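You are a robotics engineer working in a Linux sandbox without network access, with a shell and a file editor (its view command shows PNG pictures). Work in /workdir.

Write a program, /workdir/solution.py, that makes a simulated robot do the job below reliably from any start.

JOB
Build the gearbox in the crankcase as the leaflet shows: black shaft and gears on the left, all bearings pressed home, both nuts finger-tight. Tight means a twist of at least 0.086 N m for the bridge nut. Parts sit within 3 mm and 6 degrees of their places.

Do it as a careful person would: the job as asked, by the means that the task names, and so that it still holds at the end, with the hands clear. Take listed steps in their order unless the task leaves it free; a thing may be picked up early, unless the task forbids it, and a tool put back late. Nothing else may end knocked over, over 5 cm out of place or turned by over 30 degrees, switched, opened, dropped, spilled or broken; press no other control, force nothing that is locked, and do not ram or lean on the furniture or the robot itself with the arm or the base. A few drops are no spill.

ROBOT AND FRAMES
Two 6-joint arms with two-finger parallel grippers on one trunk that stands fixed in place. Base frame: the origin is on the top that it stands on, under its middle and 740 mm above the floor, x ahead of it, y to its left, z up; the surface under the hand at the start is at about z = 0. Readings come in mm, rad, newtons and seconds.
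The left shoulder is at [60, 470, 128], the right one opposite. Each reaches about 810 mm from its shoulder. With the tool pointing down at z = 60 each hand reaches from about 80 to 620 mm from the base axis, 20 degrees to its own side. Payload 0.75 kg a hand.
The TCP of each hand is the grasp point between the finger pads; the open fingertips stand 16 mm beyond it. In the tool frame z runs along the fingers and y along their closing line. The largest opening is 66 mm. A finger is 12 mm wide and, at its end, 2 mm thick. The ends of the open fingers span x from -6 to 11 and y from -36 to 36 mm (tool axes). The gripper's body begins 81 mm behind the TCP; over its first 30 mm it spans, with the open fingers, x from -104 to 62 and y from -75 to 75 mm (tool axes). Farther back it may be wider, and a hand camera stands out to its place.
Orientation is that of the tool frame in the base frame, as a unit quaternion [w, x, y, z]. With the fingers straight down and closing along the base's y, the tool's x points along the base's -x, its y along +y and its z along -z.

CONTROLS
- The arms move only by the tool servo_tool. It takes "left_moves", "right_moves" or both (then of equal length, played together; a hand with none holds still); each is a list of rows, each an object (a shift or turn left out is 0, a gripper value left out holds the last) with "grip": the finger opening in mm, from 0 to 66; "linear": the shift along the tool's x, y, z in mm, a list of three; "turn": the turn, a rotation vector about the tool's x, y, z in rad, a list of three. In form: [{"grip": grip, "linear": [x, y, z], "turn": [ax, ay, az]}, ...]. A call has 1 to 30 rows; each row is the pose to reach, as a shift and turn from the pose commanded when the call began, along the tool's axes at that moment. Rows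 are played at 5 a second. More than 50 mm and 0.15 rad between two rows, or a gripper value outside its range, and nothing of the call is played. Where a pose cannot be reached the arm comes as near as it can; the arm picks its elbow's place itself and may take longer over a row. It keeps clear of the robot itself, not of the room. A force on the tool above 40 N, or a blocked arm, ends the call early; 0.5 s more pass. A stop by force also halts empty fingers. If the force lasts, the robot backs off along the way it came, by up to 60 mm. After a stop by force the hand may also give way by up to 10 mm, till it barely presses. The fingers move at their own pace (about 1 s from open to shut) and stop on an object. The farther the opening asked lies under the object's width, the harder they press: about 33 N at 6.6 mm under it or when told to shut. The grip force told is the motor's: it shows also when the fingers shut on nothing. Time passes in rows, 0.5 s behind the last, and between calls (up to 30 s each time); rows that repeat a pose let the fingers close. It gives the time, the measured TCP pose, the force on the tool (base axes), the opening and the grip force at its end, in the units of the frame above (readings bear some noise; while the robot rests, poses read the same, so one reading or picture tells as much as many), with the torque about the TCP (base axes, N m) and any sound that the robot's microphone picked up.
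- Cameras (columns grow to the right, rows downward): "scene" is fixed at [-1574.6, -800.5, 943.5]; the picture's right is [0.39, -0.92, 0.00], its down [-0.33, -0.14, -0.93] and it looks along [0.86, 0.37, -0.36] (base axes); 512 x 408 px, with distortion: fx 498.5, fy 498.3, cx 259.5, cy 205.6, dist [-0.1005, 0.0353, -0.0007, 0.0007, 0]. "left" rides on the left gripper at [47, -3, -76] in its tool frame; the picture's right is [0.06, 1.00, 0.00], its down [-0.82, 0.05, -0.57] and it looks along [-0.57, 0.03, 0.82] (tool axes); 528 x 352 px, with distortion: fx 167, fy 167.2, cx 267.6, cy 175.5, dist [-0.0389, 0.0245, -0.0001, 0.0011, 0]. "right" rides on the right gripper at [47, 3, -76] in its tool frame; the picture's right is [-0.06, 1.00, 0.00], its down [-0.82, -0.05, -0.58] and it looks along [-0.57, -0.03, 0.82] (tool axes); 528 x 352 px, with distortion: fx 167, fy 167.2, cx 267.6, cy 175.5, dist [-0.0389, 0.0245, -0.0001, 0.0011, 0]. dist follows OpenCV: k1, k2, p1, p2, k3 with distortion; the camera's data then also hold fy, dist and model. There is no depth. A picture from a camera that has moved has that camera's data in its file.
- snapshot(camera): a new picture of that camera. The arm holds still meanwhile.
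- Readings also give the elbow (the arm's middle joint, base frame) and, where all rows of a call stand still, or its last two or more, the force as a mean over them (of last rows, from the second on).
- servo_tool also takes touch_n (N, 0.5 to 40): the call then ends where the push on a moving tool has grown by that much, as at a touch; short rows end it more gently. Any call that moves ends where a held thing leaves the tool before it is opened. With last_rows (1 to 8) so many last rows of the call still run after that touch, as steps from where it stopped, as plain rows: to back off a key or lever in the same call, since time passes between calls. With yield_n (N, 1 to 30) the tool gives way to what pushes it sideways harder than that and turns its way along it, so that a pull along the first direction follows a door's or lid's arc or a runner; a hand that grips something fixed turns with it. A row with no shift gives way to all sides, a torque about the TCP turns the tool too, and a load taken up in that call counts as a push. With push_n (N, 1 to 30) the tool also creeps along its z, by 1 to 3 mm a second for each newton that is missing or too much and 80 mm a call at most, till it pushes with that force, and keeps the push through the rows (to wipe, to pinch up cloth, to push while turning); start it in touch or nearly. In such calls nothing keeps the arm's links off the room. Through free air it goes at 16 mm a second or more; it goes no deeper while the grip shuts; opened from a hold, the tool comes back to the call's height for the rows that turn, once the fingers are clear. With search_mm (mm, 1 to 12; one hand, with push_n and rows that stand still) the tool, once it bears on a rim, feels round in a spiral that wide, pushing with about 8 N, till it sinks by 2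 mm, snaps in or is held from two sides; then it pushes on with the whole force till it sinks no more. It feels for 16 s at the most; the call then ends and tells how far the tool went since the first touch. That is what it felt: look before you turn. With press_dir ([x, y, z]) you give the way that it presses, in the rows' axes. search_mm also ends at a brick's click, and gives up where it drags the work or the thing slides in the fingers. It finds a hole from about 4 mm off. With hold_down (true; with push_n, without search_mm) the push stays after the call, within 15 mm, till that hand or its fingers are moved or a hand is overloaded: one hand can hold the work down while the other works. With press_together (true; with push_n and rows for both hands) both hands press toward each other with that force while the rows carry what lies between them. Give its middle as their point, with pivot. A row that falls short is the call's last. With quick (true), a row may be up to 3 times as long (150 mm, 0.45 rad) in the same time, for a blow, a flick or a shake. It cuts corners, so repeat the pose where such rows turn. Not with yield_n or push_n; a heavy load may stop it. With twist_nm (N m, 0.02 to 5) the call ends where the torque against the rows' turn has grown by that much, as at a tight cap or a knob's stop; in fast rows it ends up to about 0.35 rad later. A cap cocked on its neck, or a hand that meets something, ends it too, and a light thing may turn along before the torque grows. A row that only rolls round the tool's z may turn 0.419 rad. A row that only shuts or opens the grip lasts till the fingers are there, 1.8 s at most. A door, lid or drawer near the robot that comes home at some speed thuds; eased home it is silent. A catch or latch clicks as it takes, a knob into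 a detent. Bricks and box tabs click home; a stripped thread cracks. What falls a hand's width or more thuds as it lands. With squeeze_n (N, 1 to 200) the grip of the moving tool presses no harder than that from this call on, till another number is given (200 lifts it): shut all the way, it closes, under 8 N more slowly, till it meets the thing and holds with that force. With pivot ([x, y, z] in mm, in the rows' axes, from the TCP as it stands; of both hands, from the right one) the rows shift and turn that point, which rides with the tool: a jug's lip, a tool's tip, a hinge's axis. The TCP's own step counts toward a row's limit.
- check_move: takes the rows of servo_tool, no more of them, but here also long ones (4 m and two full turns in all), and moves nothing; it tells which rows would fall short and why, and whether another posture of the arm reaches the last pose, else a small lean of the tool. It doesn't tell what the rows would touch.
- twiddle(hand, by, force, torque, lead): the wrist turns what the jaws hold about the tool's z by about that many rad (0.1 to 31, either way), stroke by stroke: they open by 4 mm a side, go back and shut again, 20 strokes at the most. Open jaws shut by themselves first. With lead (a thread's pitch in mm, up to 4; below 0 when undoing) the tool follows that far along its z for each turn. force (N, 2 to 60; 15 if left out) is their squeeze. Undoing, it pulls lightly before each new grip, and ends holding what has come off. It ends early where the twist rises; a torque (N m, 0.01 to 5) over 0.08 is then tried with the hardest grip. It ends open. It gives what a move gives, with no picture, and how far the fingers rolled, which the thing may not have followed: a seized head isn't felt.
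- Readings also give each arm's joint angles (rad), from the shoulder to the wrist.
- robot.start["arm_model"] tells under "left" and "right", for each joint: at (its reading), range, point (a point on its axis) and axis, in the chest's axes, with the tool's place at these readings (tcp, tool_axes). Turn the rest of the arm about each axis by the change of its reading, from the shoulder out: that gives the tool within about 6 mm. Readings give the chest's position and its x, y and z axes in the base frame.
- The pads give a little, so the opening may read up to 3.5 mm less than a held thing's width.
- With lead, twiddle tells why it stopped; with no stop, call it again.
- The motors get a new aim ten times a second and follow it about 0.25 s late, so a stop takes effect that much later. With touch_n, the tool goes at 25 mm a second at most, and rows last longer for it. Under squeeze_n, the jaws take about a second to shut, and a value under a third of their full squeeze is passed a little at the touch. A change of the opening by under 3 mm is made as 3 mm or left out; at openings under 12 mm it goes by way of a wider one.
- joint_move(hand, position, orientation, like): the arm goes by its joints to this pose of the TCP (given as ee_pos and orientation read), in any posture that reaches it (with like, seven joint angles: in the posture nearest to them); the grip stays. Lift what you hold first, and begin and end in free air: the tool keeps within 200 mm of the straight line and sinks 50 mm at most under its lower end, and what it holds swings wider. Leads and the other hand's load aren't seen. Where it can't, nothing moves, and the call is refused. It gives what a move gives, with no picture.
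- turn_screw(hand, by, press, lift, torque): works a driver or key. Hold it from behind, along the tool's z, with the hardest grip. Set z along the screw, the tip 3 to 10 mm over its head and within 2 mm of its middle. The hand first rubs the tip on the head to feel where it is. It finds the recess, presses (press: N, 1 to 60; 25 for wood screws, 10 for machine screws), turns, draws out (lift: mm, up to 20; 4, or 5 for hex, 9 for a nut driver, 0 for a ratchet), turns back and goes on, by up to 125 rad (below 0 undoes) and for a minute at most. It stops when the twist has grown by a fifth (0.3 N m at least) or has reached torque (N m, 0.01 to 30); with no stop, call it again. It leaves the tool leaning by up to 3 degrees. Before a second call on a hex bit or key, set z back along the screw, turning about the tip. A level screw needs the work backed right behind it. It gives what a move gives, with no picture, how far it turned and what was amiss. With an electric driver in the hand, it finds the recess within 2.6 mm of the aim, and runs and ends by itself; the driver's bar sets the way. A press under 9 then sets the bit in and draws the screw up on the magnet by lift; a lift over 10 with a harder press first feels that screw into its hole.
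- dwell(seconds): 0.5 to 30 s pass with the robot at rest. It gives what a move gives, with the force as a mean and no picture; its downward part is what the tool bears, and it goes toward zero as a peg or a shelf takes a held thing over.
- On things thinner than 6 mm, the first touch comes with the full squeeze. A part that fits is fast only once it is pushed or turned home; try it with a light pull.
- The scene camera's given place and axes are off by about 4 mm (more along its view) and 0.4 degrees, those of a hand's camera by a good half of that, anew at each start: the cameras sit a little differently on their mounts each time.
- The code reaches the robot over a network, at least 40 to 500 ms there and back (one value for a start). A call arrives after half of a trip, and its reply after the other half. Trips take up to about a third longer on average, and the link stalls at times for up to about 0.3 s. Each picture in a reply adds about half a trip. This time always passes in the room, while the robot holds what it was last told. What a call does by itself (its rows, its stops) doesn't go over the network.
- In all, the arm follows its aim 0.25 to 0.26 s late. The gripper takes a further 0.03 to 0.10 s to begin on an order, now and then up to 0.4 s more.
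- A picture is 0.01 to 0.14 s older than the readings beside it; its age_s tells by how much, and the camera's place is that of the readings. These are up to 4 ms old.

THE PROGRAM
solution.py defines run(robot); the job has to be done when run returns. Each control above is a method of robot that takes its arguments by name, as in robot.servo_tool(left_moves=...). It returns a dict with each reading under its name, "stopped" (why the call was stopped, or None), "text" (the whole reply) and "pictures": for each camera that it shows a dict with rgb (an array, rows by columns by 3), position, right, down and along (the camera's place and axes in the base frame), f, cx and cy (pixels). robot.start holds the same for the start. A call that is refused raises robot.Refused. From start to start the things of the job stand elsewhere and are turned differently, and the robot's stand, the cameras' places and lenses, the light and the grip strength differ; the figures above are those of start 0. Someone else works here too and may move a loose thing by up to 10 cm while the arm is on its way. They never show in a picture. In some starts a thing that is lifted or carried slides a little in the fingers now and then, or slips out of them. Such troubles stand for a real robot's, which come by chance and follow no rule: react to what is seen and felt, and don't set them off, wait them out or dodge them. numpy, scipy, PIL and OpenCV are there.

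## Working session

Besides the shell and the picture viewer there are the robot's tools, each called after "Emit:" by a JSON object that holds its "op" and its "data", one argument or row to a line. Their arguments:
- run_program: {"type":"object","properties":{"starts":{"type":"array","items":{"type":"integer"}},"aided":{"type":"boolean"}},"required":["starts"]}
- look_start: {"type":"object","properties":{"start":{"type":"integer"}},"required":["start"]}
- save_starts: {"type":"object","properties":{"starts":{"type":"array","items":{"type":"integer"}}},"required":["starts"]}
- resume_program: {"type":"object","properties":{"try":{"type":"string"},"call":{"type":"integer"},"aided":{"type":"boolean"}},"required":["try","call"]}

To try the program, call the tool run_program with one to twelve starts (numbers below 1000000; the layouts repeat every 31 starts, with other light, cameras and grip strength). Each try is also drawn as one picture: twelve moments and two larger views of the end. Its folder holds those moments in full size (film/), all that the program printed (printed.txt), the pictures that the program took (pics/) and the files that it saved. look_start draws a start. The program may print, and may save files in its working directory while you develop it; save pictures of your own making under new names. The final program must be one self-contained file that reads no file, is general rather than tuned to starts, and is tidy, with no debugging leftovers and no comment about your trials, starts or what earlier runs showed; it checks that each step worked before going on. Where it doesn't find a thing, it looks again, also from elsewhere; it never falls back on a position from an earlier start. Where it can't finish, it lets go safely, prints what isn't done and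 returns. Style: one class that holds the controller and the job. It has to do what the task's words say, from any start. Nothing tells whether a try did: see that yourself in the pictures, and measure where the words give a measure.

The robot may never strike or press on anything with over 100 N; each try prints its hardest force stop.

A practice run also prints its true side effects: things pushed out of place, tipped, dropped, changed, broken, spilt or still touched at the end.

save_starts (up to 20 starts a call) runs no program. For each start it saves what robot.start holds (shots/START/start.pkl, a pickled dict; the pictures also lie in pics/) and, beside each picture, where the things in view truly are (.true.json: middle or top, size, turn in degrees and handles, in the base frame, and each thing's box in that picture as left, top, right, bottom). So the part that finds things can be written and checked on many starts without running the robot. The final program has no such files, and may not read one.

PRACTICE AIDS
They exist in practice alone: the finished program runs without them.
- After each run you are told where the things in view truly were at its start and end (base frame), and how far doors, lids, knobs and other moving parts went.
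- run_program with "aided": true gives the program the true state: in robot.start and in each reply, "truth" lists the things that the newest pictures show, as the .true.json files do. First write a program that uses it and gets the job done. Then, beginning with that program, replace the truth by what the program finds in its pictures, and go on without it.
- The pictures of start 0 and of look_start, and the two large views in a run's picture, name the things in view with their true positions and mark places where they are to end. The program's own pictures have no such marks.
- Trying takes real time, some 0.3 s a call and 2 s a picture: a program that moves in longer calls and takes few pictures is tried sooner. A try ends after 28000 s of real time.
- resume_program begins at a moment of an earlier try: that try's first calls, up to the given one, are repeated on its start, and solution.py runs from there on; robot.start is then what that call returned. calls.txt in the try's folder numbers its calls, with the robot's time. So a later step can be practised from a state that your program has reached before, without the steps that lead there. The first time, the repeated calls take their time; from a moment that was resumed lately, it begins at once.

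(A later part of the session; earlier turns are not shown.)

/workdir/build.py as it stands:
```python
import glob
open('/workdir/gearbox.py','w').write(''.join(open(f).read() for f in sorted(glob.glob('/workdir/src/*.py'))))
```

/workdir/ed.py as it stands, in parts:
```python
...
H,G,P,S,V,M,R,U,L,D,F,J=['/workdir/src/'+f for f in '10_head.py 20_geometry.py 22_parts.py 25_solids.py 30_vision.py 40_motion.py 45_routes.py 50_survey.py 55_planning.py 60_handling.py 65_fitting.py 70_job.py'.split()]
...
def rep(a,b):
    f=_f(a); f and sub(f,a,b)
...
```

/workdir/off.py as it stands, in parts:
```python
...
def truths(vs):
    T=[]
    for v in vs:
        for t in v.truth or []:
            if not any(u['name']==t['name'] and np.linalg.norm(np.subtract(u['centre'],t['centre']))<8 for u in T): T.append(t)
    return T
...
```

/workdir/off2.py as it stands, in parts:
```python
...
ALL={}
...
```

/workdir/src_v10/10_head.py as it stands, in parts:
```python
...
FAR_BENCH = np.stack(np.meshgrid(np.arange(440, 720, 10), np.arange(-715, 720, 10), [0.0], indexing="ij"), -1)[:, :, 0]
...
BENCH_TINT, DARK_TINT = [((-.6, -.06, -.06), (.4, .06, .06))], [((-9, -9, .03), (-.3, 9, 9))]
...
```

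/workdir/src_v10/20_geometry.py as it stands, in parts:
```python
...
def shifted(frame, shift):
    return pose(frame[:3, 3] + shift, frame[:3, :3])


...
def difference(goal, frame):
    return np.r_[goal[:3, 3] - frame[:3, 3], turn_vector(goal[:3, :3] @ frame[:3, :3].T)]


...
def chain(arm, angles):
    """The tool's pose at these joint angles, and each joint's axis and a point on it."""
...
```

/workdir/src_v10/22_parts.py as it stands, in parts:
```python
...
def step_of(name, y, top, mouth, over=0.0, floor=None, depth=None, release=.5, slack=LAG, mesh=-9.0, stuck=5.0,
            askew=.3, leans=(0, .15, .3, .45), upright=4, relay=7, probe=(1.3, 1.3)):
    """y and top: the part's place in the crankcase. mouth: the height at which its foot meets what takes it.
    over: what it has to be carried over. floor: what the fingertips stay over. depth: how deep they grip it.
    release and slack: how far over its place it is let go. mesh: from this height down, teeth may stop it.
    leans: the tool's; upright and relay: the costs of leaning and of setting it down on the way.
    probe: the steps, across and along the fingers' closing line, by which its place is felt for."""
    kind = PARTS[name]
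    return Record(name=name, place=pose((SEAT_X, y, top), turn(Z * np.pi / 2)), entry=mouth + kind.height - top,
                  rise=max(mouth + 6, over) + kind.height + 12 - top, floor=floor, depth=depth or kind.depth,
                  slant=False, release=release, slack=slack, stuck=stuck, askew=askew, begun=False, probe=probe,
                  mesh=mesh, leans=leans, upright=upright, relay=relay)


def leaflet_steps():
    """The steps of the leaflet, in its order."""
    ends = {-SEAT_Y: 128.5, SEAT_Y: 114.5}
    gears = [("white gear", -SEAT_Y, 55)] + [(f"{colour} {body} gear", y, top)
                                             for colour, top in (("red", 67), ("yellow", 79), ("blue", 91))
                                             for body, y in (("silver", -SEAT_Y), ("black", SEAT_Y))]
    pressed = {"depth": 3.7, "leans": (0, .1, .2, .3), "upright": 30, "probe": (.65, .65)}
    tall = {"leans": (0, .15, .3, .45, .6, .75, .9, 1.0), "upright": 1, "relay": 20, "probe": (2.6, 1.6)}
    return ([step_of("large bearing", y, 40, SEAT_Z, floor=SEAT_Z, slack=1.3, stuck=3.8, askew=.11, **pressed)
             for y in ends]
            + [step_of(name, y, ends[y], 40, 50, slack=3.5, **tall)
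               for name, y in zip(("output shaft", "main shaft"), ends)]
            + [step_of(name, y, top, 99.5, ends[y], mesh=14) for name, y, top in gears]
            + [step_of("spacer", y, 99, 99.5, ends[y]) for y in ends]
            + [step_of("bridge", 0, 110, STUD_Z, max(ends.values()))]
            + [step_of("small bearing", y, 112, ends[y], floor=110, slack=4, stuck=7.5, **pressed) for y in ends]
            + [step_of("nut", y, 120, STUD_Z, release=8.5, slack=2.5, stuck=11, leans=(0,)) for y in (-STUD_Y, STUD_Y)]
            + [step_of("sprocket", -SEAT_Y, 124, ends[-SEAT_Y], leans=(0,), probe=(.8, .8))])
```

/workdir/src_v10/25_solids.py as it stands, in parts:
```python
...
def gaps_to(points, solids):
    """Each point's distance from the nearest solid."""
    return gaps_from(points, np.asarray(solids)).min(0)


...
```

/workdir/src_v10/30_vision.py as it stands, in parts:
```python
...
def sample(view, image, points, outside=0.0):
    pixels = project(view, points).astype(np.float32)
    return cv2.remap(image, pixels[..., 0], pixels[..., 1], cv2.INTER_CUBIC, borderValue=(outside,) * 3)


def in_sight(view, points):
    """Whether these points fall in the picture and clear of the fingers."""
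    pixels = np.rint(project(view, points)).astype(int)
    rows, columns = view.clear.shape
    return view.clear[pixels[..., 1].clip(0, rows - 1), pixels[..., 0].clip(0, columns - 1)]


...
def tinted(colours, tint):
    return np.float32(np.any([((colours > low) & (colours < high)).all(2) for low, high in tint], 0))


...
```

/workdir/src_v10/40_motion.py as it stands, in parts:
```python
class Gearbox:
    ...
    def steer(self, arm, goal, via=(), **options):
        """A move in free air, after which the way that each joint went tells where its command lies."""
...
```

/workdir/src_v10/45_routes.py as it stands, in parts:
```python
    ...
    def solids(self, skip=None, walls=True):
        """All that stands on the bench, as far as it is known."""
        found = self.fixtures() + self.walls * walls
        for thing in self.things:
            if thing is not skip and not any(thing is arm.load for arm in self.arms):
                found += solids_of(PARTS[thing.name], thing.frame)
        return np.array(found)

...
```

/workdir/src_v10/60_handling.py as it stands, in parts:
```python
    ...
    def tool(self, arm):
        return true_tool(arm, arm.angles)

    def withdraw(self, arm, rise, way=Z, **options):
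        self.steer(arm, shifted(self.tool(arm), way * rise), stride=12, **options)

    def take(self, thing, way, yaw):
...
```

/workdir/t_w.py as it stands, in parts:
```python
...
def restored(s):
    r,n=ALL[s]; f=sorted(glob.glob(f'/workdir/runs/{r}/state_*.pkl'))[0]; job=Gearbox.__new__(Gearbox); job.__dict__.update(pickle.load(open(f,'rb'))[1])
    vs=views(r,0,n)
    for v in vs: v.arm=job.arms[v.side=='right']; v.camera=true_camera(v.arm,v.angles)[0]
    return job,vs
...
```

```bash
cd /workdir; cat src/65*; cat src/25*
```

```text
    # Fitting the parts.

    def insert(self, way, step):
        """Lowers the load into its place. On a rim it tries again a little aside, on teeth a little turned.

        A load that has swivelled far in the fingers needs a new grip."""
        arm, kind, height = way.arm, PARTS[step.name], step.rise
        self.bring(arm, step.frame, step.rise, way.yaw)
        splines, first = SPLINES if step.name == "sprocket" else [], arm.held
        for x, y in np.multiply(PROBES, step.probe):
            centred = self.carrying(arm, step.frame, way.yaw)
            goal = shifted(centred, (x * np.cross(centred[:3, 1], Z) + y * centred[:3, 1]) * (1, 1, 0))
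            arm.tip = carry(arm.held, -Z * kind.height)
            release = max(step.release, (step.floor or 0) + .4 - tip_height(goal, kind.width))
            heights = np.r_[np.arange(step.entry + 12, height, 13)[::-1], step.entry + np.array([7, 2.5, -.5])]
            heights = np.r_[heights, splines if len(splines) else (step.entry - 3, step.entry - 6)]
            heights = np.r_[heights, [height for height in (42, 33, 24, 15, 11.5, 9, 5) if height < heights[-1] - 2]]
            heights = np.r_[heights[heights > release + 1.5], release]
            height = self.sink(arm, goal, heights, splines)
            if np.hypot(x, y) > 2 and release + step.slack < height < step.entry - 1.5:
                goal, height = centred, self.sink(arm, centred, np.r_[height, heights[heights < height]])
            for twist in TWISTS:
                if not release + step.slack < height < step.mesh:
                    break
                self.withdraw(arm, 3)
                turned = step.frame @ pose(axes=turn(Z * twist)) @ invert(step.frame) @ goal
                height = self.sink(arm, turned, heights[heights < height + 2])
            if height < release + step.slack and self.sits_level(arm):
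                return
            rise = max(6, step.entry + 15 - height)
            self.withdraw(arm, rise)
            self.measure_load(arm, self.sight_site(arm))
            height += rise
            if tilt_of(invert(first) @ arm.held) > (.07 if step.floor else .25):
                break
        self.withdraw(arm, max(0, step.rise - height))
        raise Failure(f"the {step.name} does not go in")

    def sits_level(self, arm):
        """Whether the load is still level; one that has met something off its middle swivels between the fingers."""
        kind = PARTS[arm.load.name]
        if not (kind.rings or kind.length) or not self.measure_load(arm, self.sight_site(arm)):
            return True
        return tilt_of(self.tool(arm) @ arm.held) < (.035 if kind.length else .17)

    def inspect(self, arm, step):
        """The pose of the step's part against its place, if it shows on its axis there or has stuck somewhat higher."""
        level = [shifted(step.frame, Z * up) for up in np.arange(0, min(step.entry, 45) + 3, 4)]
        frame, share = best_fit([self.sight_site(arm)], PARTS[step.name], level, ASKEW if step.floor else ON_AXIS)
        return offset_of(step, frame) if share > PARTS[step.name].proof else None

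    def check(self, step):
        """The same, once two views from different sides agree on it. Shafts are looked at slantwise."""
        offsets, height = [], max(step.rise + 10, 165 - step.frame[2, 3])
        for swing in (.9, -.9, 0, 2.0, -2.0):
            view = self.look_at(step.frame[:3, 3], swing, height=height, lean=.35 * ("shaft" in step.name))
            offset = view and self.inspect(view.arm, step)
            if offset is not None:
                if any(abs(offset[2, 3] - other[2, 3]) < 3 for other in offsets):
                    return offset
                offsets.append(offset)
        return None

    def review(self, arm, step):
        """The same for a part that the hand has just left; one view will do if it shows the part home."""
        offset = None if "shaft" in step.name else self.inspect(arm, step)
        if offset is None or not (PARTS[step.name].rings or offset[2, 3] < 1.5):
            offset = self.check(step)
        if offset is None:
            raise Failure(f"the {step.name} does not show in its place")
        return offset

    def press(self, step, offset, force):
        """Presses a part down with both fingertips, one of them on its high side. Gives its new offset."""
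        kind, way = PARTS[step.name], self.fittings(step, [0])[0]
        arm, yaw = way.arm, way.yaw
        if tilt_of(offset) > .08 and not kind.length:
            yaw += wrap(np.arctan2(offset[1, 2], offset[0, 2]) + np.pi / 2 - yaw, np.pi)
        goal = grip_pose(kind, shifted(step.frame, Z * max(offset[2, 3], 0)), yaw, Record(depth=0, lean=0))[0]
        width = SHUT if "shaft" in step.name else np.clip(kind.width - 10, 18, 26)
        if self.travel(arm, shifted(goal, Z * 25), grip=width):
            self.sight_site(arm)
            self.push(arm, goal, force)
            self.withdraw(arm, 15)
        return self.review(arm, step)

    def tighten(self, step, offset):
        """Runs a nut down its stud, stroke by stroke, till it twice withstands the torque. Gives its new offset."""
        kind, way, stops = PARTS[step.name], self.fittings(step, [0])[0], 0
        arm, top, goal = way.arm, np.clip(offset[2, 3], 0, 8), grip_pose(kind, step.frame, way.yaw, way)[0]
        goal = goal @ pose(axes=turn(-Z * (STROKE / 2 + arm.sense * self.reach(arm, goal)[5])))
        if not self.travel(arm, shifted(goal, Z * (top + 25)), grip=opening(step)):
            raise Failure("the way to the nut is blocked")
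        self.sight_site(arm)
        self.lower(arm, arm.fix @ goal, top + 14, top + 7, top + 2)
        for _ in range(14):
            start, seated = arm.command[5], top < .1
            for _ in range(4):
                if np.linalg.norm(self.lower(arm, arm.fix @ goal, top)) < 1.3:
                    break
            self.play(arm, [], grip=0, rest=3, squeeze_n=200 if seated else 20)
            if arm.width < kind.width - 4:
                break
            stroke, pace, torque = (2.5, .1, TORQUE) if seated else (STROKE, .4, TORQUE / 2)
            stopped = self.roll(arm, stroke, pace=pace, twist_nm=torque)
            stops = stops + 1 if stopped and "torque" in stopped and seated else 0
            top = 0 if stopped else max(0, top - STROKE * PITCH / 2 / np.pi)
            self.play(arm, [], grip=opening(step), rest=2)
            if stops == 2:
                break
            self.roll(arm, (start - arm.command[5]) * arm.sense)
        self.play(arm, [], grip=opening(step), rest=2)
        self.withdraw(arm, 25)
        if stops < 2:
            raise Failure("the nut does not tighten")
        return self.review(arm, step)

    def set_in(self, step):
        """Fetches the step's part, puts it in and lets go. Gives its offset."""
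        step.begun = False
        way = self.fetch(step)
        arm, step.begun, self.snapped = way.arm, True, False
        self.insert(way, step)
        self.forget(self.let_go(arm, 4 if step.floor else 7))
        self.withdraw(arm, max(step.depth + 15, step.rise - PARTS[step.name].height))
        return self.review(arm, step)

    def trace(self, step):
        """Finds out where the step's part has got to; gives its offset if that is its place or the way into it."""
        offset = self.check(step)
        if offset is None:
            self.search(step.name)
            for thing in self.loose(step.name):
                if offset_of(step, thing.frame) is not None:
                    self.forget(thing)
                    return offset_of(step, thing.frame)
        return offset

    def fit(self, step):
        """Does one step of the leaflet, or what is left of it, and checks it."""
        offset = self.trace(step) if step.begun and self.missing(step.name) else None
        if offset is None:
            offset = self.set_in(step)
        if offset[2, 3] > step.stuck or tilt_of(offset) > step.askew:
            self.things.append(thing_of(step.name, step.frame @ offset, step.floor, max(20, step.rise - offset[2, 3])))
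            raise Failure(f"the {step.name} has stuck on its way in")
        if step.name == "nut":
            offset = self.tighten(step, offset)
        elif step.floor:
            for force in (35, 45):
                offset = offset if self.snapped else self.press(step, offset, force)
            if not self.snapped:
                raise Failure(f"the {step.name} does not snap home")
        elif offset[2, 3] > 1.5 or tilt_of(offset) > .08:
            offset = self.press(step, offset, 15)
        if offset[2, 3] > 3.5:
            raise Failure(f"the {step.name} is not in its place")
        self.fitted.append(thing_of(step.name, step.frame))


def thing_of(name, frame, floor=None, rise=HOVER, slant=False, vague=False):
    """A part where it lies. floor: what the fingertips stay over. rise: how far it has to be lifted.
    slant: whether the hand comes and goes along its own axis, to get under what overhangs.
    vague: whether its outline does not show there, so that it may lie the other way round."""
    return Record(name=name, frame=frame, floor=floor, rise=rise, slant=slant, vague=vague)


def solid(frame, radius, height, length=0.0, width=0.0):
    """A body under the frame's origin: an upright cylinder, drawn out along x by length and along y by width."""
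    return np.r_[invert(frame @ pose(-Z * height / 2))[:3].ravel(), length / 2, width / 2, height / 2, radius]


def sections(kind):
    """(radius, top, bottom) of each section of a part, as depths under its top."""
    return [(radius, top, bottom) for (_, top), (radius, bottom) in zip([(0, 0)] + kind.profile, kind.profile)]


def solids_of(kind, frame):
    return [solid(frame @ pose(-Z * top), radius, bottom - top, kind.length) for radius, top, bottom in sections(kind)]


def case_solids(case):
    """The crankcase's wall, its floor, and what stands on them."""
    posts = [(x, y, RIM_Z, 7) for x, y in BOLT_HOLES] + [(*CRANK[:2], FLOOR_Z, 50), (*CRANK, 29)]
    for side in (1, -1):
        posts += [(0, side * SEAT_Y, SEAT_Z - 3, 20), (0, side * STUD_Y, PILLAR_Z, 10), (0, side * STUD_Y, STUD_Z, 4)]
    found = [solid(case @ pose((x, y, top)), radius, top) for x, y, top, radius in posts]
    found += [solid(case @ pose((x, y, top)), radius, top, *size) for x, y, top, radius, *size in CASE_SLABS]
    for start, end in zip(CASE_WALL, np.roll(CASE_WALL, 1, 0)):
        frame = pose((*(start + end) / 2, RIM_Z), turn(Z * np.arctan2(*(end - start)[::-1])))
        found.append(solid(case @ frame, 3.5, RIM_Z, np.linalg.norm(end - start)))
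    return found


def posts_of(case):
    """The tops of the two shafts and the two studs."""
    return carry(case, [(0, y, STUD_Z) for y in (-STUD_Y, -SEAT_Y, SEAT_Y, STUD_Y)])


def gaps_from(points, solids):
    """For each solid, the points' distances from it."""
    frames = solids[:, :12].reshape(-1, 3, 4)
    over = np.abs(frames[..., :3] @ points.reshape(-1, 3).T + frames[..., 3:]) - solids[:, 12:15, None]
    aside, above = np.hypot(*np.maximum(over[:, :2], 0).transpose(1, 0, 2)) - solids[:, 15:], over[:, 2]
    gaps = np.hypot(np.maximum(aside, 0), np.maximum(above, 0)) + np.minimum(np.maximum(aside, above), 0)
    return gaps.reshape(len(solids), *points.shape[:-1])


def gaps_to(points, solids):
    """Each point's distance from the nearest solid."""
    return gaps_from(points, np.asarray(solids)).min(0)


def clearance(balls, solids):
    """The least gap between balls (x, y, z, radius) and solids."""
    return (gaps_to(balls[:, :3], solids) - balls[:, 3]).min()


def middle(kind, frame):
    return carry(frame, -Z * kind.height / 2)


def lowest(kind, frame):
    """The height of a part's lowest point."""
    drop = max(depth * frame[2, 2] + radius * np.hypot(*frame[2, :2])
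               for radius, *ends in sections(kind) for depth in ends)
    return frame[2, 3] - drop - abs(frame[2, 0]) * kind.length / 2


def resting(kind, point, yaw=0.0, tilt=0.0):
    """The pose of a part whose middle is over the point and whose lowest point is level with it."""
    frame = pose(point, turn(Z * yaw) @ turn(Y * tilt)) @ pose(Z * kind.height / 2)
    return shifted(frame, Z * (point[2] - lowest(kind, frame)))


def side_tilt(kind):
    """The tilt at which a part lies on its side."""
    return min(np.radians(range(75, 106)), key=lambda tilt: middle(kind, resting(kind, 0 * Z, 0, tilt))[2])


def reversible(kind):
    return kind.profile[0][0] == kind.profile[-1][0]


def righted(kind, frame):
    """The same pose of a part, given with the upper face as its top if both are alike, and with a level y axis."""
    centre = pose(middle(kind, frame), frame[:3, :3])
    if reversible(kind) and frame[2, 2] < 0:
        centre = centre @ pose(axes=turn(X * np.pi))
    if not kind.length:
        centre[:3, :3] = turn(Z * np.arctan2(centre[1, 2], centre[0, 2])) @ turn(Y * tilt_of(centre))
    return centre @ pose(Z * kind.height / 2)


def bedded(kind, point, yaw, solids):
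    """The lowest pose of a shaft that lies over a point of the crankcase's floor, across whatever stands there."""
    frames = [resting(kind, (*point[:2], FLOOR_Z + up), yaw, side_tilt(kind) + tilt)
              for up in range(0, 20, 2) for tilt in (0, .1, -.1, .2, -.2)]
    return min(frames, key=lambda frame: middle(kind, frame)[2]
               - 3 * min(0, 2 + clearance(carry_balls(frame, balls_of(kind)), solids)))


def stances(kind):
    """All the ways in which a part may be turned, as poses with its middle at the origin."""
    step = min(.4, 9 / np.hypot(kind.radius + kind.length / 2, kind.height / 2))
    if kind.length:
        angles = product(np.arange(0, 3.1, step), (0, .2, -.2), (0, .4, -.4))
    else:
        most = np.pi / 2 if reversible(kind) else np.pi
        angles = [(yaw, tilt, 0) for tilt in np.linspace(0, most, 1 + round(most / step))
                  for yaw in np.linspace(0, 2 * np.pi, max(1, round(2 * np.pi * np.sin(tilt) / step)), endpoint=False)]
    return [pose(axes=Rotation.from_euler("ZYX", turns).as_matrix()) @ pose(Z * kind.height / 2) for turns in angles]


def fingers(width):
    """The corners of the two fingers in the tool's frame."""
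    one = FINGER + Y * width / 2
    return np.array([one, one * (1, -1, 1)])


def tip_height(tool, width):
    return carry(tool, fingers(width))[..., 2].min()


def grip_pose(kind, frame, yaw, way, floor=None):
    """The tool's pose with the pads on a part's axis, and how far it had to be raised to keep them off the floor."""
    tool = frame @ tool_pose(-Z * way.depth, yaw, way.lean) @ pose((-kind.pad, 0, -TIP))
    lift = (floor or max(0, lowest(kind, frame))) + 1.5 - tip_height(tool, kind.width)
    return shifted(tool, Z * max(lift, -3 if lies(frame) else 0)), max(lift, 0)


def offset_of(step, frame):
    """A part's pose against the step's place, or None where it is not on the way into it."""
    offset = invert(step.frame) @ frame
    aside = np.hypot(*middle(PARTS[step.name], offset)[:2])
    return offset if aside < 3 and -3 < offset[2, 3] < step.entry + 4 else None


def toppled(thing):
    """Whether a part that is to lie flat is on its side or its head."""
    return lies(thing.frame) and "shaft" not in thing.name


def way_out(site, tool):
    """The direction in which a part is lifted from its site."""
    return -tool[:3, 2] / max(.6, -tool[2, 2]) if site.slant else Z


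def carry_balls(frame, balls):
    return np.c_[carry(frame, balls[:, :3]), balls[:, 3]]


def hand_balls(width):
    """Balls that fill the gripper, in the tool's frame."""
    cuts, balls = FINGER.reshape(-1, 4, 3)[::-1], []
    for z in (15, 10, 4, -4, -14, -28, -44, -62):
        x0, y0, x1, y1 = (np.interp(z, cuts[:, 0, 2], cuts[:, corner, axis]) for corner in (0, 3) for axis in (0, 1))
        radius = (y1 - y0) / 2
        balls += [(x, side * (width + y0 + y1) / 2, z, radius)
                  for x in np.linspace(x0 + radius, x1 - radius, 4) for side in (1, -1)]
    return np.r_[balls, BODY]


def balls_of(kind):
    """Balls that fill a part, in its own frame."""
    balls = []
    for radius, top, bottom in sections(kind):
        size = min(radius, (bottom - top) / 2)
        balls += [(*(point + (x, 0, -depth)), size) for point in circle(12 if size < radius else 1) * (radius - size)
                  for x in np.linspace(-kind.length / 2, kind.length / 2, 1 + int(kind.length / 20))
                  for depth in np.linspace(top + size, bottom - size, 1 + int((bottom - top) / 13))]
    return np.array(balls)


def arm_balls(arm, angles, hand):
    """The hand's balls and those of the forearm, in the base frame."""
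    tool, _, points = chain(arm, angles + arm.calibration[5:11])
    forearm = np.c_[np.linspace(points[2], points[4], 6)[1:-1], np.full(4, 40.0)]
    return carry_balls(mounting(arm), np.r_[carry_balls(tool, hand), forearm])
```

```bash
cd /workdir; cat src/20*; cat ed.py; cat t_row.py; cat t_w.py
```

```text
def unit(vector):
    return vector / np.linalg.norm(vector, axis=-1, keepdims=True)


def turn(vector):
    return cv2.Rodrigues(np.asarray(vector, float))[0]


def turn_vector(matrix):
    return Rotation.from_matrix(matrix).as_rotvec()


def pose(position=(0, 0, 0), axes=np.eye(3)):
    result = np.eye(4)
    result[:3, :3], result[:3, 3] = axes, position
    return result


def square(axes):
    u, _, vt = np.linalg.svd(np.array(axes, float).T)
    return u @ vt


def invert(frame):
    return pose(-frame[:3, 3] @ frame[:3, :3], frame[:3, :3].T)


def carry(frame, points):
    return np.asarray(points, float) @ frame[:3, :3].T + frame[:3, 3]


def shifted(frame, shift):
    return pose(frame[:3, 3] + shift, frame[:3, :3])


def nudged(frame, twist):
    """The frame, shifted by twist[:3] and turned about its own origin by twist[3:] (base axes)."""
    return pose(frame[:3, 3] + twist[:3], turn(twist[3:]) @ frame[:3, :3])


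def difference(goal, frame):
    return np.r_[goal[:3, 3] - frame[:3, 3], turn_vector(goal[:3, :3] @ frame[:3, :3].T)]


def tool_pose(position, yaw, lean=0.0):
    """Fingers down, the camera looking along yaw; a positive lean points the fingers that way, too."""
    return pose(position, turn(Z * yaw) @ turn(-Y * lean) @ DOWN)


def wrap(angle, period=2 * np.pi):
    return (angle + period / 2) % period - period / 2


def circle(count):
    angles = np.arange(count) * 2 * np.pi / count
    return np.c_[np.cos(angles), np.sin(angles), np.zeros(count)]


def grid(centre, half, step):
    steps = np.arange(-round(half / step), round(half / step) + 1) * step
    return np.asarray(centre, float) + np.stack(np.meshgrid(steps, steps, [0.0], indexing="ij"), -1)[:, :, 0]


def chain(arm, angles):
    """The tool's pose at these joint angles, and each joint's axis and a point on it."""
    rotation, shift, axes, points = np.eye(3), np.zeros(3), [], []
    for axis, point, angle in zip(arm.axes, arm.points, angles - arm.zero):
        axes.append(rotation @ axis)
        points.append(rotation @ point + shift)
        rotation = rotation @ turn(axis * angle)
        shift = points[-1] - rotation @ point
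    return pose(shift, rotation) @ arm.tool, np.array(axes), np.array(points)


def twists(axes, points, at):
    return np.c_[np.cross(axes, at - points), axes].T


def solve_chain(arm, goal, angles):
    """The joint angles near the given ones that reach the goal, or None."""
    angles = np.array(angles, float)
    for _ in range(25):
        tool, axes, points = chain(arm, angles)
        error = difference(goal, tool)
        if np.abs(error[:3]).max() < .005 and np.abs(error[3:]).max() < 2e-5:
            return angles
        step = np.linalg.lstsq(twists(axes, points, tool[:3, 3]), error, rcond=None)[0]
        angles += step / max(1, np.abs(step).max() / .5)
    return None


def mounting(arm):
    """Where the arm's foot truly stands, against where it is said to."""
    tilt = turn(np.r_[arm.calibration[3:5], 0])
    return pose(arm.calibration[:3] + arm.shoulder - tilt @ arm.shoulder, tilt)


def true_tool(arm, angles):
    return mounting(arm) @ chain(arm, angles + arm.calibration[5:11])[0]


def true_mount(arm):
    return arm.mount @ pose(arm.calibration[11:14], turn(arm.calibration[14:]))


def true_camera(arm, angles):
    """The hand camera's pose, and how it moves with each figure of the calibration."""
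    foot = mounting(arm)
    tool, axes, points = chain(arm, angles + arm.calibration[5:11])
    camera = foot @ tool @ true_mount(arm)
    slopes = np.zeros((6, len(arm.calibration)))
    slopes[:3, :3] = np.eye(3)
    slopes[:, 3:5] = twists(np.eye(3)[:2], carry(foot, arm.shoulder), camera[:3, 3])
    slopes[:, 5:11] = twists(axes @ foot[:3, :3].T, carry(foot, points), camera[:3, 3])
    slopes[:3, 11:14] = slopes[3:, 14:] = camera[:3, :3]
    return camera, slopes


def joint_angles(arm, goal, stretch=0.0):
    """The readings at which the tool truly has this pose, or None where it is out of the arm's easy reach."""
    goal = invert(mounting(arm)) @ goal
    wrist = carry(goal, -WRIST * Z) - arm.shoulder
    if np.linalg.norm(wrist) > REACH + stretch:
        return None
    seed = np.array([np.arctan2(wrist[1], wrist[0]) * arm.axes[0, 2], .2, 1.3, 0, 1.6, 0])
    tool, axes, _ = chain(arm, seed)
    seed[5] = np.arctan2(np.cross(tool[:3, 1], goal[:3, 1]) @ axes[5], tool[:3, 1] @ goal[:3, 1])
    angles = solve_chain(arm, goal, seed)
    if angles is None:
        return None
    angles -= arm.calibration[5:11]
    room = np.minimum(angles - arm.limits[:, 0], arm.limits[:, 1] - angles)
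    return angles if room.min() > .14 - stretch / 150 else None


def rows_between(arm, start, goal, stride):
    """How many rows a move between two sets of joint angles needs."""
    tools = [chain(arm, angles)[0] for angles in np.linspace(start, goal, 5)]
    steps = np.array([difference(after, before) for before, after in zip(tools, tools[1:])]) * 4
    return 1 + int(max(np.linalg.norm(steps[:, :3], axis=1).max() / stride,
                       np.linalg.norm(steps[:, 3:], axis=1).max() / .135))


def strain(arm, angles):
    """Grows as the arm stretches and its wrist twists, where it moves less exactly."""
    wrist = chain(arm, angles)[2][4] - arm.shoulder
    return (max(0, np.linalg.norm(wrist) - 440) / 90) ** 2 + .08 * angles[5] ** 2 + .3 * angles[3] ** 2


def heading(frame):
    return np.arctan2(frame[1, 0], frame[0, 0])


def tilt_of(frame):
    return np.arccos(np.clip(frame[2, 2], -1, 1))


def lies(frame):
    return frame[2, 2] < .7


def opening(site):
    return min(OPEN, PARTS[site.name].width + (7 if site.slant else 12))
def sub(p,a,b,n=1):
    s=open(p).read(); assert a in s,(p,a); open(p,'w').write(s.replace(a,b) if n==0 else s.replace(a,b,n))
def cut(p,a,b,new):
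    s=open(p).read(); i=s.index(a); j=len(s) if b is None else s.index(b,i); open(p,'w').write(s[:i]+new+s[j:])
N='/workdir/src/52_finding.py'
H,G,P,S,V,M,R,U,L,D,F,J=['/workdir/src/'+f for f in '10_head.py 20_geometry.py 22_parts.py 25_solids.py 30_vision.py 40_motion.py 45_routes.py 50_survey.py 55_planning.py 60_handling.py 65_fitting.py 70_job.py'.split()]
import glob as _g
def _f(a):
    fs=[f for f in sorted(_g.glob('/workdir/src/*.py')) if a in open(f).read()]
    if len(fs)!=1 or open(fs[0]).read().count(a)!=1: print('ANCHOR PROBLEM',len(fs),repr(a[:70])); return None
    return fs[0]
def rep(a,b):
    f=_f(a); f and sub(f,a,b)
def span(a,b,new):
    f=_f(a)
    if f:
        try: cut(f,a,b,new)
        except ValueError: print('END PROBLEM',repr(b))
from off2 import *
n,d=pickle.load(open('runs/063_start24/state_0563.pkl','rb')); arm=d['arms'][0]; rng=np.random.default_rng(0)
def rp():
    while 1:
        a=joint_angles(arm,tool_pose((rng.uniform(50,550),rng.uniform(-100,700),rng.uniform(20,260)),rng.uniform(-3.2,3.2),rng.uniform(-.2,1)))
        if a is not None: return a
R=[]
for i in range(600):
    a,b=rp(),rp(); path=np.linspace(a,b,rows_between(arm,a,b,45)+1); T=[chain(arm,q)[0] for q in path]
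    D=np.array([difference(y,x) for x,y in zip(T,T[1:])]); V=np.array([turn_vector((invert(T[0])@t)[:3,:3]) for t in T[:21]])
    R.append((np.linalg.norm(D[:,:3],axis=1).max(),np.linalg.norm(D[:,3:],axis=1).max(),np.linalg.norm(np.diff(V,axis=0),axis=1).max(),len(path)))
R=np.array(R); print(np.percentile(R,[50,90,99,100],axis=0).round(3).tolist(),(R[:,0]>50).mean(),(R[:,1]>.15).mean(),(R[:,2]>.15).mean())
"""walls before / after on all recorded surveys"""
from off2 import *
def desc(job):
    out=''
    for w in job.walls:
        F=np.eye(4); F[:3]=w[:12].reshape(3,4); F=invert(F); foot=carry(F,(-w[12]-w[15],0,-w[14])); out+=' [x%.0f %+.0fdeg y%.0f..%.0f]'%(foot[0],np.degrees(heading(F)),foot[1]-w[13],foot[1]+w[13])
    return out
def restored(s):
    r,n=ALL[s]; f=sorted(glob.glob(f'/workdir/runs/{r}/state_*.pkl'))[0]; job=Gearbox.__new__(Gearbox); job.__dict__.update(pickle.load(open(f,'rb'))[1])
    vs=views(r,0,n)
    for v in vs: v.arm=job.arms[v.side=='right']; v.camera=true_camera(v.arm,v.angles)[0]
    return job,vs
def one(s):
    job,vs=restored(s); a=desc(job); job.far_bench=np.zeros(FAR_BENCH.shape[:2])
    for v in vs: job.sight_bench(v)
    b=desc(job); return '%3d (%2d) %s'%(s,s%31,b)+('' if a==b else '\n      was'+a)
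if __name__=='__main__':
    from multiprocessing import Pool
    with Pool(2) as p:
        for o in p.imap(one,sorted((s for s in ALL if s%31>=5),key=lambda s:(s%31,s))): print(o,flush=True)
```

```bash
cd /workdir; cat vw.py off2.py dev.py mk.py t_l.py; ls runs/062_start20 runs/062_start22 runs/062_start26 | head -60
```

```text
import pickle,glob,numpy as np,cv2
from gearbox import *
from mont import mont
np.set_printoptions(linewidth=200,suppress=True,precision=2)
def getv(f):
    d=pickle.load(open(f,'rb')); v=Record(**d); v.img=v.rgb; v.rgb=v.rgb.astype(np.float32); v.colours=against_bench(v.rgb); v.clear=clear_of_fingers(v)
    if 'screens' not in d: v.screens=np.array([solid(pose(600*Z),50,600)]+([] if v.case is None else [solid(v.case@pose((0,s,t)),r,t) for s in(STUD_Y,-STUD_Y) for r,t in((10,100),(4,124))]))
    return v
def views(run,lo=0,hi=9999): return [getv(f) for f in sorted(glob.glob(f'/workdir/runs/{run}/views/*.pkl')) if lo<=int(f[-8:-4])<=hi]
def show(vs,cols=3,scale=1,crop=None,out='/workdir/v/a.png'): mont([v.img for v in vs],out,cols=cols,scale=scale,rot=True,crop=crop,labels=[str(v.n) for v in vs])
if __name__=='__main__':
    import sys
    a=sys.argv; vs=views(a[1],int(a[2]),int(a[3])); mode=a[4] if len(a)>4 else ''
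    if mode=='z': show(vs,cols=4,scale=1.9,crop=(165,60,365,250))
    elif mode=='s': show(vs,cols=4,scale=.72)
    else: show(vs)
    print([v.n for v in vs])
def fixed(v,spread=(1,1,1,.003,.003,.003)):
    rays=track_bolt_holes(v,v.case,4)
    if len(rays)>=2: v.camera,miss=refine_camera(v,np.array(list(rays.values())),bolt_holes(v.case)[list(rays)],list(spread))
    return len(rays)
def overlay(v,pts,S=4,half=45,gamma=.7,centre=None,others=()):
    px=project(v,pts); c=np.rint((px.min(0)+px.max(0))/2 if centre is None else centre).astype(int)
    M=np.float32([[S,0,(half-c[0])*S],[0,S,(half-c[1])*S]])
    im=cv2.warpAffine((255*(v.rgb/255)**gamma).astype(np.uint8),M,(2*half*S,2*half*S),flags=cv2.INTER_CUBIC)
    for P,col in [(pts,(255,0,255))]+list(others):
        for p in (project(v,P)-c+half)*S: cv2.circle(im,tuple(int(x) for x in np.rint(p)),1,col,-1)
    im=np.ascontiguousarray(im[::-1,::-1]); cv2.putText(im,str(v.n),(3,14),0,.5,(255,0,255)); return im
def sheet(ims,cols=4,out='/workdir/v/a.png'):
    ims=list(ims); ims+=[np.zeros_like(ims[0])]*(-len(ims)%cols)
    cv2.imwrite(out,np.vstack([np.hstack(ims[i:i+cols]) for i in range(0,len(ims),cols)])[...,::-1])
"""survey replay over all distinct starts"""
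import os,re,json
os.environ.setdefault('OMP_NUM_THREADS','1'); os.environ.setdefault('OPENBLAS_NUM_THREADS','1')
from off import *
import gearbox
ALL={}
for d in sorted(glob.glob('/workdir/runs/0[4-9]*_start*')):
    r=os.path.basename(d); s=int(r.split('start')[1])
    if int(r[:3])>=45 and glob.glob(d+'/state_*.pkl') and os.path.exists(d+'/views/0004.pkl')+os.path.exists(d+'/views/0002.pkl')+os.path.exists(d+'/views/0003.pkl'):
        m=re.search(r'^(\d+) t=\d+ EXPLORED',open(d+'/log.txt').read(),re.M)
        if m and int(r[:3])>=45: ALL[s]=(r,int(m.group(1)))
def listed(r):
    out=[]
    for l in open(f'/workdir/runs/{r}/log.txt').read().split('EXPLORED')[1].split('\n')[1:]:
        m=re.match(r'^     ([a-z ]+) \[(.*?)\] tilt (\S+)',l)
        if not m: break
        out.append((m.group(1),np.array(m.group(2).split(),float),float(m.group(3))))
    return out
def case_of(r): return np.array(re.search(r'case \[(.*?)\]',open(f'/workdir/runs/{r}/log.txt').read()).group(1).split(),float)
def reference(s,name):
    """places of that part in this start's layout, from all its runs, in this start's calibrated frame"""
    mine=listed(ALL[s][0]); ring=lambda L:{n:p for n,p,_ in L if 'gear' in n}; A=ring(mine); P=[]
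    for t in ALL:
        if t%31==s%31:
            L=listed(ALL[t][0]); B=ring(L); k=[n for n in A if n in B]
            a,b=np.polyfit([B[n][:2]@(1,1j) for n in k],[A[n][:2]@(1,1j) for n in k],1)
            for n,p,tilt in L:
                if n==name: z=p[:2]@(1,1j)*a+b; P.append(np.array([z.real,z.imag,p[2]]))
    K=[]
    for p in P:
        g=[k for k in K if np.linalg.norm(k[0]-p)<12]
        g[0].append(p) if g else K.append([p])
    return [np.median(k,0) for k in sorted(K,key=len,reverse=True)[:PARTS[name].count]]
if __name__=='__main__':
    print(len(ALL),sorted(ALL)); print([s for s in ALL if len(reference(s,'nut'))<2])
"""dev wrapper for whole runs: logs, keeps views, saves a state before each attempt; can resume."""
import sys,glob,traceback
from devrun import *
from gearbox import *
import gearbox
np.set_printoptions(precision=1)
TN={'large bearing':'large bearing','small bearing':'small bearing','spacer':'brass spacer','white gear':'white ringed silver gear','sprocket':'front sprocket','nut':'bridge nut','bridge':'bearing bridge','main shaft':'main shaft','output shaft':'output shaft','board':'board'}
for c in('red','yellow','blue'):
    for b in('silver','black'): TN[f'{c} {b} gear']=f'{c} ringed {b} gear'
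def truth(job,name): return [(t['centre'],t.get('tilt'),t.get('yaw')) for t in (job.robot.truth or []) if TN[name] in t['name']]
def fdesc(name,f): return '%s %s tilt %.0f yaw %.0f'%(name,middle(PARTS[name],f).round(1),np.degrees(np.arccos(min(1,f[2,2]))),np.degrees(np.arctan2(f[1,2],f[0,2]) if lies(f) else heading(f)))
class Dev(Gearbox):
    verbose=False; resumed=False
    cap=2500; stop_after=None
    def call(s,*a,**k):
        if s.robot.t>s.cap: raise SystemExit('time cap')
        return Gearbox.call(s,*a,**k)
    def L(s,*a): log(s.robot.n,'t=%.0f'%s.robot.t,*a)
    def explore(s):
        if s.resumed: return
        t=time.process_time(); Gearbox.explore(s); s.L('EXPLORED cpu %.0f'%(time.process_time()-t),'case',s.case[:3,3],'missing',[k for k in PARTS if s.missing(k)])
        for t in s.things: log('    ',fdesc(t.name,t.frame))
    def lay_out(s,steps):
        if s.resumed:
            for step in steps: step.frame=s.case@step.place
        else: Gearbox.lay_out(s,steps)
    def attempt(s,action,*a):
        if action.__name__ not in('fit','clear_fallen'): return Gearbox.attempt(s,action,*a)
        step=a[0]; key=(action.__name__,step.name,round(step.place[1,3]))
        s.__dict__.setdefault('done_keys',[])
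        if key in s.done_keys: return True
        def logged(step):
            t=time.process_time(); s.L('BEGIN',*key)
            try: action(step)
            except Failure as f: s.L('FAILURE',f,truth(s,step.name)); raise
            s.L('OK',*key,'cpu %.0f'%(time.process_time()-t),truth(s,step.name) if key[0]=='fit' else '')
        save(s,str(key)); ok=Gearbox.attempt(s,logged,step)
        if ok: s.done_keys.append(key)
        if key[0]=='fit' and step.name==s.stop_after or not ok and s.stop_after: raise SystemExit('stop')
        return ok
    def strays(s,name,point,half,*a,**k):
        n=s.robot.n; t=time.process_time(); r=Gearbox.strays(s,name,point,half,*a,**k)
        s.L('  strays',n,name,point,half,'cpu %.0f'%(time.process_time()-t),' ; '.join('%.2f %s'%(sc,fdesc(name,f)[len(name):]) for sc,f in r[:3]),'TRUE',truth(s,name)); return r
    def scan(s,name,points,swings):
        if s.missing(name): s.L('  scan',name,len(points))
        Gearbox.scan(s,name,points,swings)
    def take(s,thing,way,yaw):
        s.L('take',way.arm.side,fdesc(thing.name,thing.frame),'grip yaw %.2f lean %.2f'%(wrap(yaw),way.lean)); Gearbox.take(s,thing,way,yaw); s.L('  width %.1f'%way.arm.width)
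    def put_down(s,arm,frame,yaw):
        s.L('put_down',arm.side,fdesc(arm.load.name,frame)); Gearbox.put_down(s,arm,frame,yaw)
    def measure_load(s,a,v):
        old=a.held; ok=Gearbox.measure_load(s,a,v); h=a.held
        s.L('  held',*((h[:3,3]-old[:3,3],np.degrees(turn_vector(h[:3,:3]@old[:3,:3].T))) if ok else ('NOT SEEN',)),'mid',middle(PARTS[a.load.name],invert(a.fix)@s.tool(a)@h)-s.case[:3,3],truth(s,a.load.name)); return ok
    def sink(s,arm,goal,heights,*a):
        h=Gearbox.sink(s,arm,goal,heights,*a); s.L('  sink to %.1f of %.1f'%(h,heights[-1] if len(heights) else 0),arm.force,carry(s.tool(arm),arm.tip)[:2]-carry(arm.fix@goal,arm.tip)[:2]); return h
    def push(s,arm,goal,force):
        Gearbox.push(s,arm,goal,force); s.L('  push',arm.side,force,'snapped',s.snapped)
    def roll(s,arm,angle,*a,**k):
        a0=arm.angles[5]; r=Gearbox.roll(s,arm,angle,*a,**k); s.L('  roll %.2f got %.2f'%(angle,(arm.angles[5]-a0)*arm.sense),k,'w %.1f'%arm.width,'F',arm.force,'tq',s.reply[arm.side+'_torque'],s.tool(arm)[:3,3]-s.case[:3,3],truth(s,'nut')); return r
    def inspect(s,arm,step,*a,**k):
        f=Gearbox.inspect(s,arm,step,*a,**k); s.L('  inspect',None if f is None else (f[:3,3],'tilt %.0f'%np.degrees(tilt_of(f))));return f
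    def look_at(s,point,*a,**k):
        v=Gearbox.look_at(s,point,*a,**k); hasattr(s,'done_keys') and s.L('  look_at',point,v and v.arm.side); return v
    def travel(s,arm,goal,*a,**k):
        ok=Gearbox.travel(s,arm,goal,*a,**k)
        if not ok and 'room' not in k: s.L('  travel FAILED',arm.side,goal[:3,3],arm.force)
        return ok
def go(robot,state=None,cls=Dev,**attrs):
    if state: job=load(cls,robot,'/workdir/runs/'+state); job.resumed=True; [setattr(a,'sense',np.sign(a.axes[5]@a.tool[:3,2])) for a in job.arms]
    else: job=cls(Proxy(robot))
    job.__dict__.update(attrs); keep_views(job)
    try: job.run()
    except (Exception,SystemExit): log(traceback.format_exc()); print(traceback.format_exc()[-600:] if 'SystemExit' not in traceback.format_exc() else 'dev stop')
    job.L('END'); save(job,'end'); return job
"""solution.py = the program plus the logging wrapper, in one file"""
import sys
g=open('gearbox.py').read(); r=open('devrun.py').read(); d=open('dev.py').read()
for x in ('from devrun import *\n','from gearbox import *\n','import gearbox\n'): d=d.replace(x,'')
open('solution.py','w').write(g+'\n\n'+r+'\n'+d+'\ndef run(robot): go(robot,cap=%s,stop_after=%r)\n'%(sys.argv[1] if len(sys.argv)>1 else 2800,sys.argv[2] if len(sys.argv)>2 else None))
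from off2 import *
ims=[]
for s in (20,26):
    r=f'062_start{s}'; vs=views(r,0,120); T=truths(vs)
    print(s,[ {k:v for k,v in t.items() if k!='box'} for t in T if t['name'] in('leaflet','main shaft','shaft board')])
    n,d=pickle.load(open(sorted(glob.glob(f'runs/{r}/state_*.pkl'))[0],'rb'))
    arms={a.side:a for a in d['arms']}
    for v in vs: v.arm=arms[v.side]; v.camera=true_camera(v.arm,v.angles)[0]
    P=grid((520,200,0),130,.7)
    best=sorted(vs,key=lambda v:-merit(v,np.array([500,200,0.])))[:4]
    for v in best:
        im=sample(v,v.rgb,P).clip(0,255).astype(np.uint8).copy()
        for w in d['walls']:
            g=gaps_to(P+5*Z,[w]); im[np.abs(g)<.5]=(255,0,255)
        im=np.ascontiguousarray(im[::-1,::-1]); cv2.putText(im,str(v.n),(3,14),0,.5,(255,0,255)); ims.append(im)
sheet(ims)
runs/062_start20:
calls.txt
film
film.png
log.txt
pics
printed.txt
solution.py
state_0089.pkl
state_0136.pkl
texts.txt
views

runs/062_start22:
calls.txt
film
film.png
log.txt
pics
printed.txt
solution.py
state_0089.pkl
state_0166.pkl
texts.txt
views

runs/062_start26:
calls.txt
film
film.png
log.txt
pics
printed.txt
solution.py
state_0089.pkl
state_0126.pkl
texts.txt
views
```

```bash
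cd /workdir; cat > e2.py <<'EOF'
from ed import *
rep('''    tools = [chain(arm, angles)[0] for angles in np.linspace(start, goal, 5)]
    steps = np.array([difference(after, before) for before, after in zip(tools, tools[1:])]) * 4
''','''    parts = 4 + int(np.abs(goal - start).max() / .25)
    tools = [chain(arm, angles)[0] for angles in np.linspace(start, goal, parts + 1)]
    steps = np.array([difference(after, before) for before, after in zip(tools, tools[1:])]) * parts
''')
rep("axis=1).max() / .135))","axis=1).max() / .13))")
rep('''        self.steer(arm, shifted(self.tool(arm), way * rise), stride=12, **options)
''','''        """Draws the hand back, in two goes if it has been pressing and falls short."""
        goal = shifted(self.tool(arm), way * rise)
        if not self.steer(arm, goal, stride=12, **options) and (goal - self.tool(arm))[:3, 3] @ way > 3:
            self.steer(arm, goal, stride=12, **options)
''')
EOF
python3 e2.py; python3 build.py; python3 t_row.py; grep -n "spacer" runs/063_start23/log.txt | head -20; ls runs/061_start23
```

```text
[[23.475, 0.126, 0.126, 20.0], [43.949, 0.129, 0.13, 37.0], [45.082, 0.13, 0.137, 49.01], [45.518, 0.131, 0.141, 58.0]] 0.0 0.0 0.0
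17:     spacer [258.2 144.    4. ] tilt 0 yaw 0
18:     spacer [330.8 380.4   4. ] tilt 0 yaw -0
179:521 STATE ('fit', 'spacer', -21) t=846
180:521 t=846 BEGIN fit spacer -21
181:521 t=846 take left spacer [330.8 380.4   4. ] tilt 0 yaw -0 grip yaw 0.26 lean 0.00
186:542 t=876 OK fit spacer -21 cpu 2 [([260.0, 145.0, 4.0], 0, -32.0), ([226.0, -21.0, 95.0], 0, 7.0)]
187:542 STATE ('fit', 'spacer', 21) t=876
188:542 t=876 BEGIN fit spacer 21
189:542 t=876 take left spacer [258.2 144.    4. ] tilt 0 yaw 0 grip yaw 1.57 lean 0.00
194:564 t=910 OK fit spacer 21 cpu 2 [([226.0, 20.0, 95.0], 0, 177.0), ([226.0, -21.0, 95.0], 0, 7.0)]
calls.txt
film
film.png
pics
printed.txt
solution.py
```

```bash
cd /workdir; cat > e2.py <<'EOF'
from ed import *
rep("ends[y], mesh=14) for name","ends[y], mesh=105 - top) for name")
rep('''[step_of("spacer", y, 99, 99.5, ends[y]) for y in ends]''','''[step_of("spacer", y, 99, 99.5, ends[y], slack=5.5, stuck=7) for y in ends]''')
rep("mesh: from this height down, teeth may stop it.","mesh: from this height down, a twist may free it.")
EOF
python3 e2.py; python3 build.py; cat off.py | head -40; cat > t_w2.py <<'EOF'
"""far-bench evidence on all recorded surveys, cached"""
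from t_w import *
def one(s):
    job,vs=restored(s); T=[t for t in truths(vs) if t['name']=='leaflet']
    S=[];B=[]
    listed=gaps_to(FAR_BENCH+3*Z,job.solids(walls=False))<6
    for v in vs:
        S.append(in_sight(v,FAR_BENCH)&(np.linalg.norm(FAR_BENCH-v.camera[:3,3],axis=2)<500)); B.append(sample(v,tinted(v.colours,BENCH_TINT),FAR_BENCH))
    return s,T,np.array(S),np.array(B,np.float32),listed,np.array([v.camera[:3,3] for v in vs])
if __name__=='__main__':
    from multiprocessing import Pool
    with Pool(2) as p: R=p.map(one,sorted(ALL))
    pickle.dump(R,open('/tmp/far.pkl','wb')); print(len(R)); print(R[0][1])
EOF
time python3 t_w2.py
```

```text
"""offline replay of survey views -> list of things, compared with the truth.  off.py [starts...]"""
import sys,time,os
os.environ.setdefault('OMP_NUM_THREADS','1'); os.environ.setdefault('OPENBLAS_NUM_THREADS','1')
from vw import *
cv2.setNumThreads(1)
TN={'large bearing':'large bearing','small bearing':'small bearing','spacer':'brass spacer','white gear':'white ringed silver gear','sprocket':'front sprocket','nut':'bridge nut','bridge':'bearing bridge','main shaft':'main shaft','output shaft':'output shaft','board':'shaft board'}
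for c in('red','yellow','blue'):
    for b in('silver','black'): TN[f'{c} {b} gear']=f'{c} ringed {b} gear'
RUN={s:'045_start%d'%s for s in(2,3,10,14,5,0,4,7)}; RUN.update({s:'047_start%d'%s for s in(1,6,8,9,11,12,13,15,16,17,18,19)})
HI={2:84,3:86,10:82,14:86,5:84,0:86,4:82,7:84}
def replay(run,hi=9999,state=None):
    n,d=pickle.load(open(state or sorted(glob.glob(f'/workdir/runs/{run}/state_*.pkl'))[0],'rb')); vs=views(run,0,min(n,hi))
    job=Gearbox.__new__(Gearbox); job.arms=d['arms']; job.case=d['case']; job.things=[]; job.sightings=[]; job.fitted=[]; job.walls=[]; job.leads={}; job.duds=[]
    job.far_bench=np.zeros(FAR_BENCH.shape[:2]); arms={a.side:a for a in job.arms}
    for a in job.arms: a.load=None; a.sense=np.sign(a.axes[5]@a.tool[:3,2])
    for v in vs: v.arm=arms[v.side]; v.camera=true_camera(v.arm,v.angles)[0]; v.screens=np.array(job.fixtures())
    return job,vs
def truths(vs):
    T=[]
    for v in vs:
        for t in v.truth or []:
            if not any(u['name']==t['name'] and np.linalg.norm(np.subtract(u['centre'],t['centre']))<8 for u in T): T.append(t)
    return T
def fdesc(name,f): return '%-14s %s tilt %3.0f yaw %4.0f'%(name,middle(PARTS[name],f).round(0),np.degrees(np.arccos(min(1,f[2,2]))),np.degrees(np.arctan2(f[1,2],f[0,2]) if lies(f) else heading(f)))
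def align(job,T):
    P=[(middle(PARTS[t.name],t.frame)[:2]@(1,1j),complex(*u['centre'][:2])) for t in job.things for u in T if PARTS[t.name].rings and u['name']==TN[t.name]]
    P=np.array([p for p in P if abs(p[0]-p[1])<25]); a,b=np.polyfit(P[:,1],P[:,0],1)
    for u in T: z=complex(*u['centre'][:2])*a+b; u['at']=np.array([z.real,z.imag,u['centre'][2]])
def err(name,f,T): return min([np.linalg.norm(middle(PARTS[name],f)-u['at']) for u in T if u['name']==TN[name]]+[999])
def stock(job,vs):
    f=f'/workdir/v/rings{job.case[0,3]:.3f}.pkl'
    if os.path.exists(f): job.things=pickle.load(open(f,'rb'))
    else:
        for v in vs: job.list_rings(v,RINGED)
        pickle.dump(job.things,open(f,'wb'))
    job.take_stock(vs)
def one(s):
    job,vs=replay(RUN[s],HI.get(s,9999)); t0=time.process_time(); DEBUG.clear(); stock(job,vs); T=truths(vs); align(job,T)
    out=['== start %d cpu %.0f case %s missing %s'%(s,time.process_time()-t0,job.case[:2,3].round(),[(k,[u['at'].round().tolist() for u in T if u['name']==TN[k]]) for k in PARTS if job.missing(k)])]
    out+=['   OFF %.1f '%err(t.name,t.frame,T)+fdesc(t.name,t.frame) for t in job.things if 3.5<err(t.name,t.frame,T)<(39 if t.name in('nut','small bearing','board') else 9999)]
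96
[{'name': 'leaflet', 'centre': [616.0, 138.0, 133.0], 'size': [420.0, 193.0, 265.0], 'yaw': -87.0, 'tilt': 0, 'foot_top_z': [0.0, 265.0]}]
real	2m28.694s
user	3m53.583s
sys	0m5.023s
```

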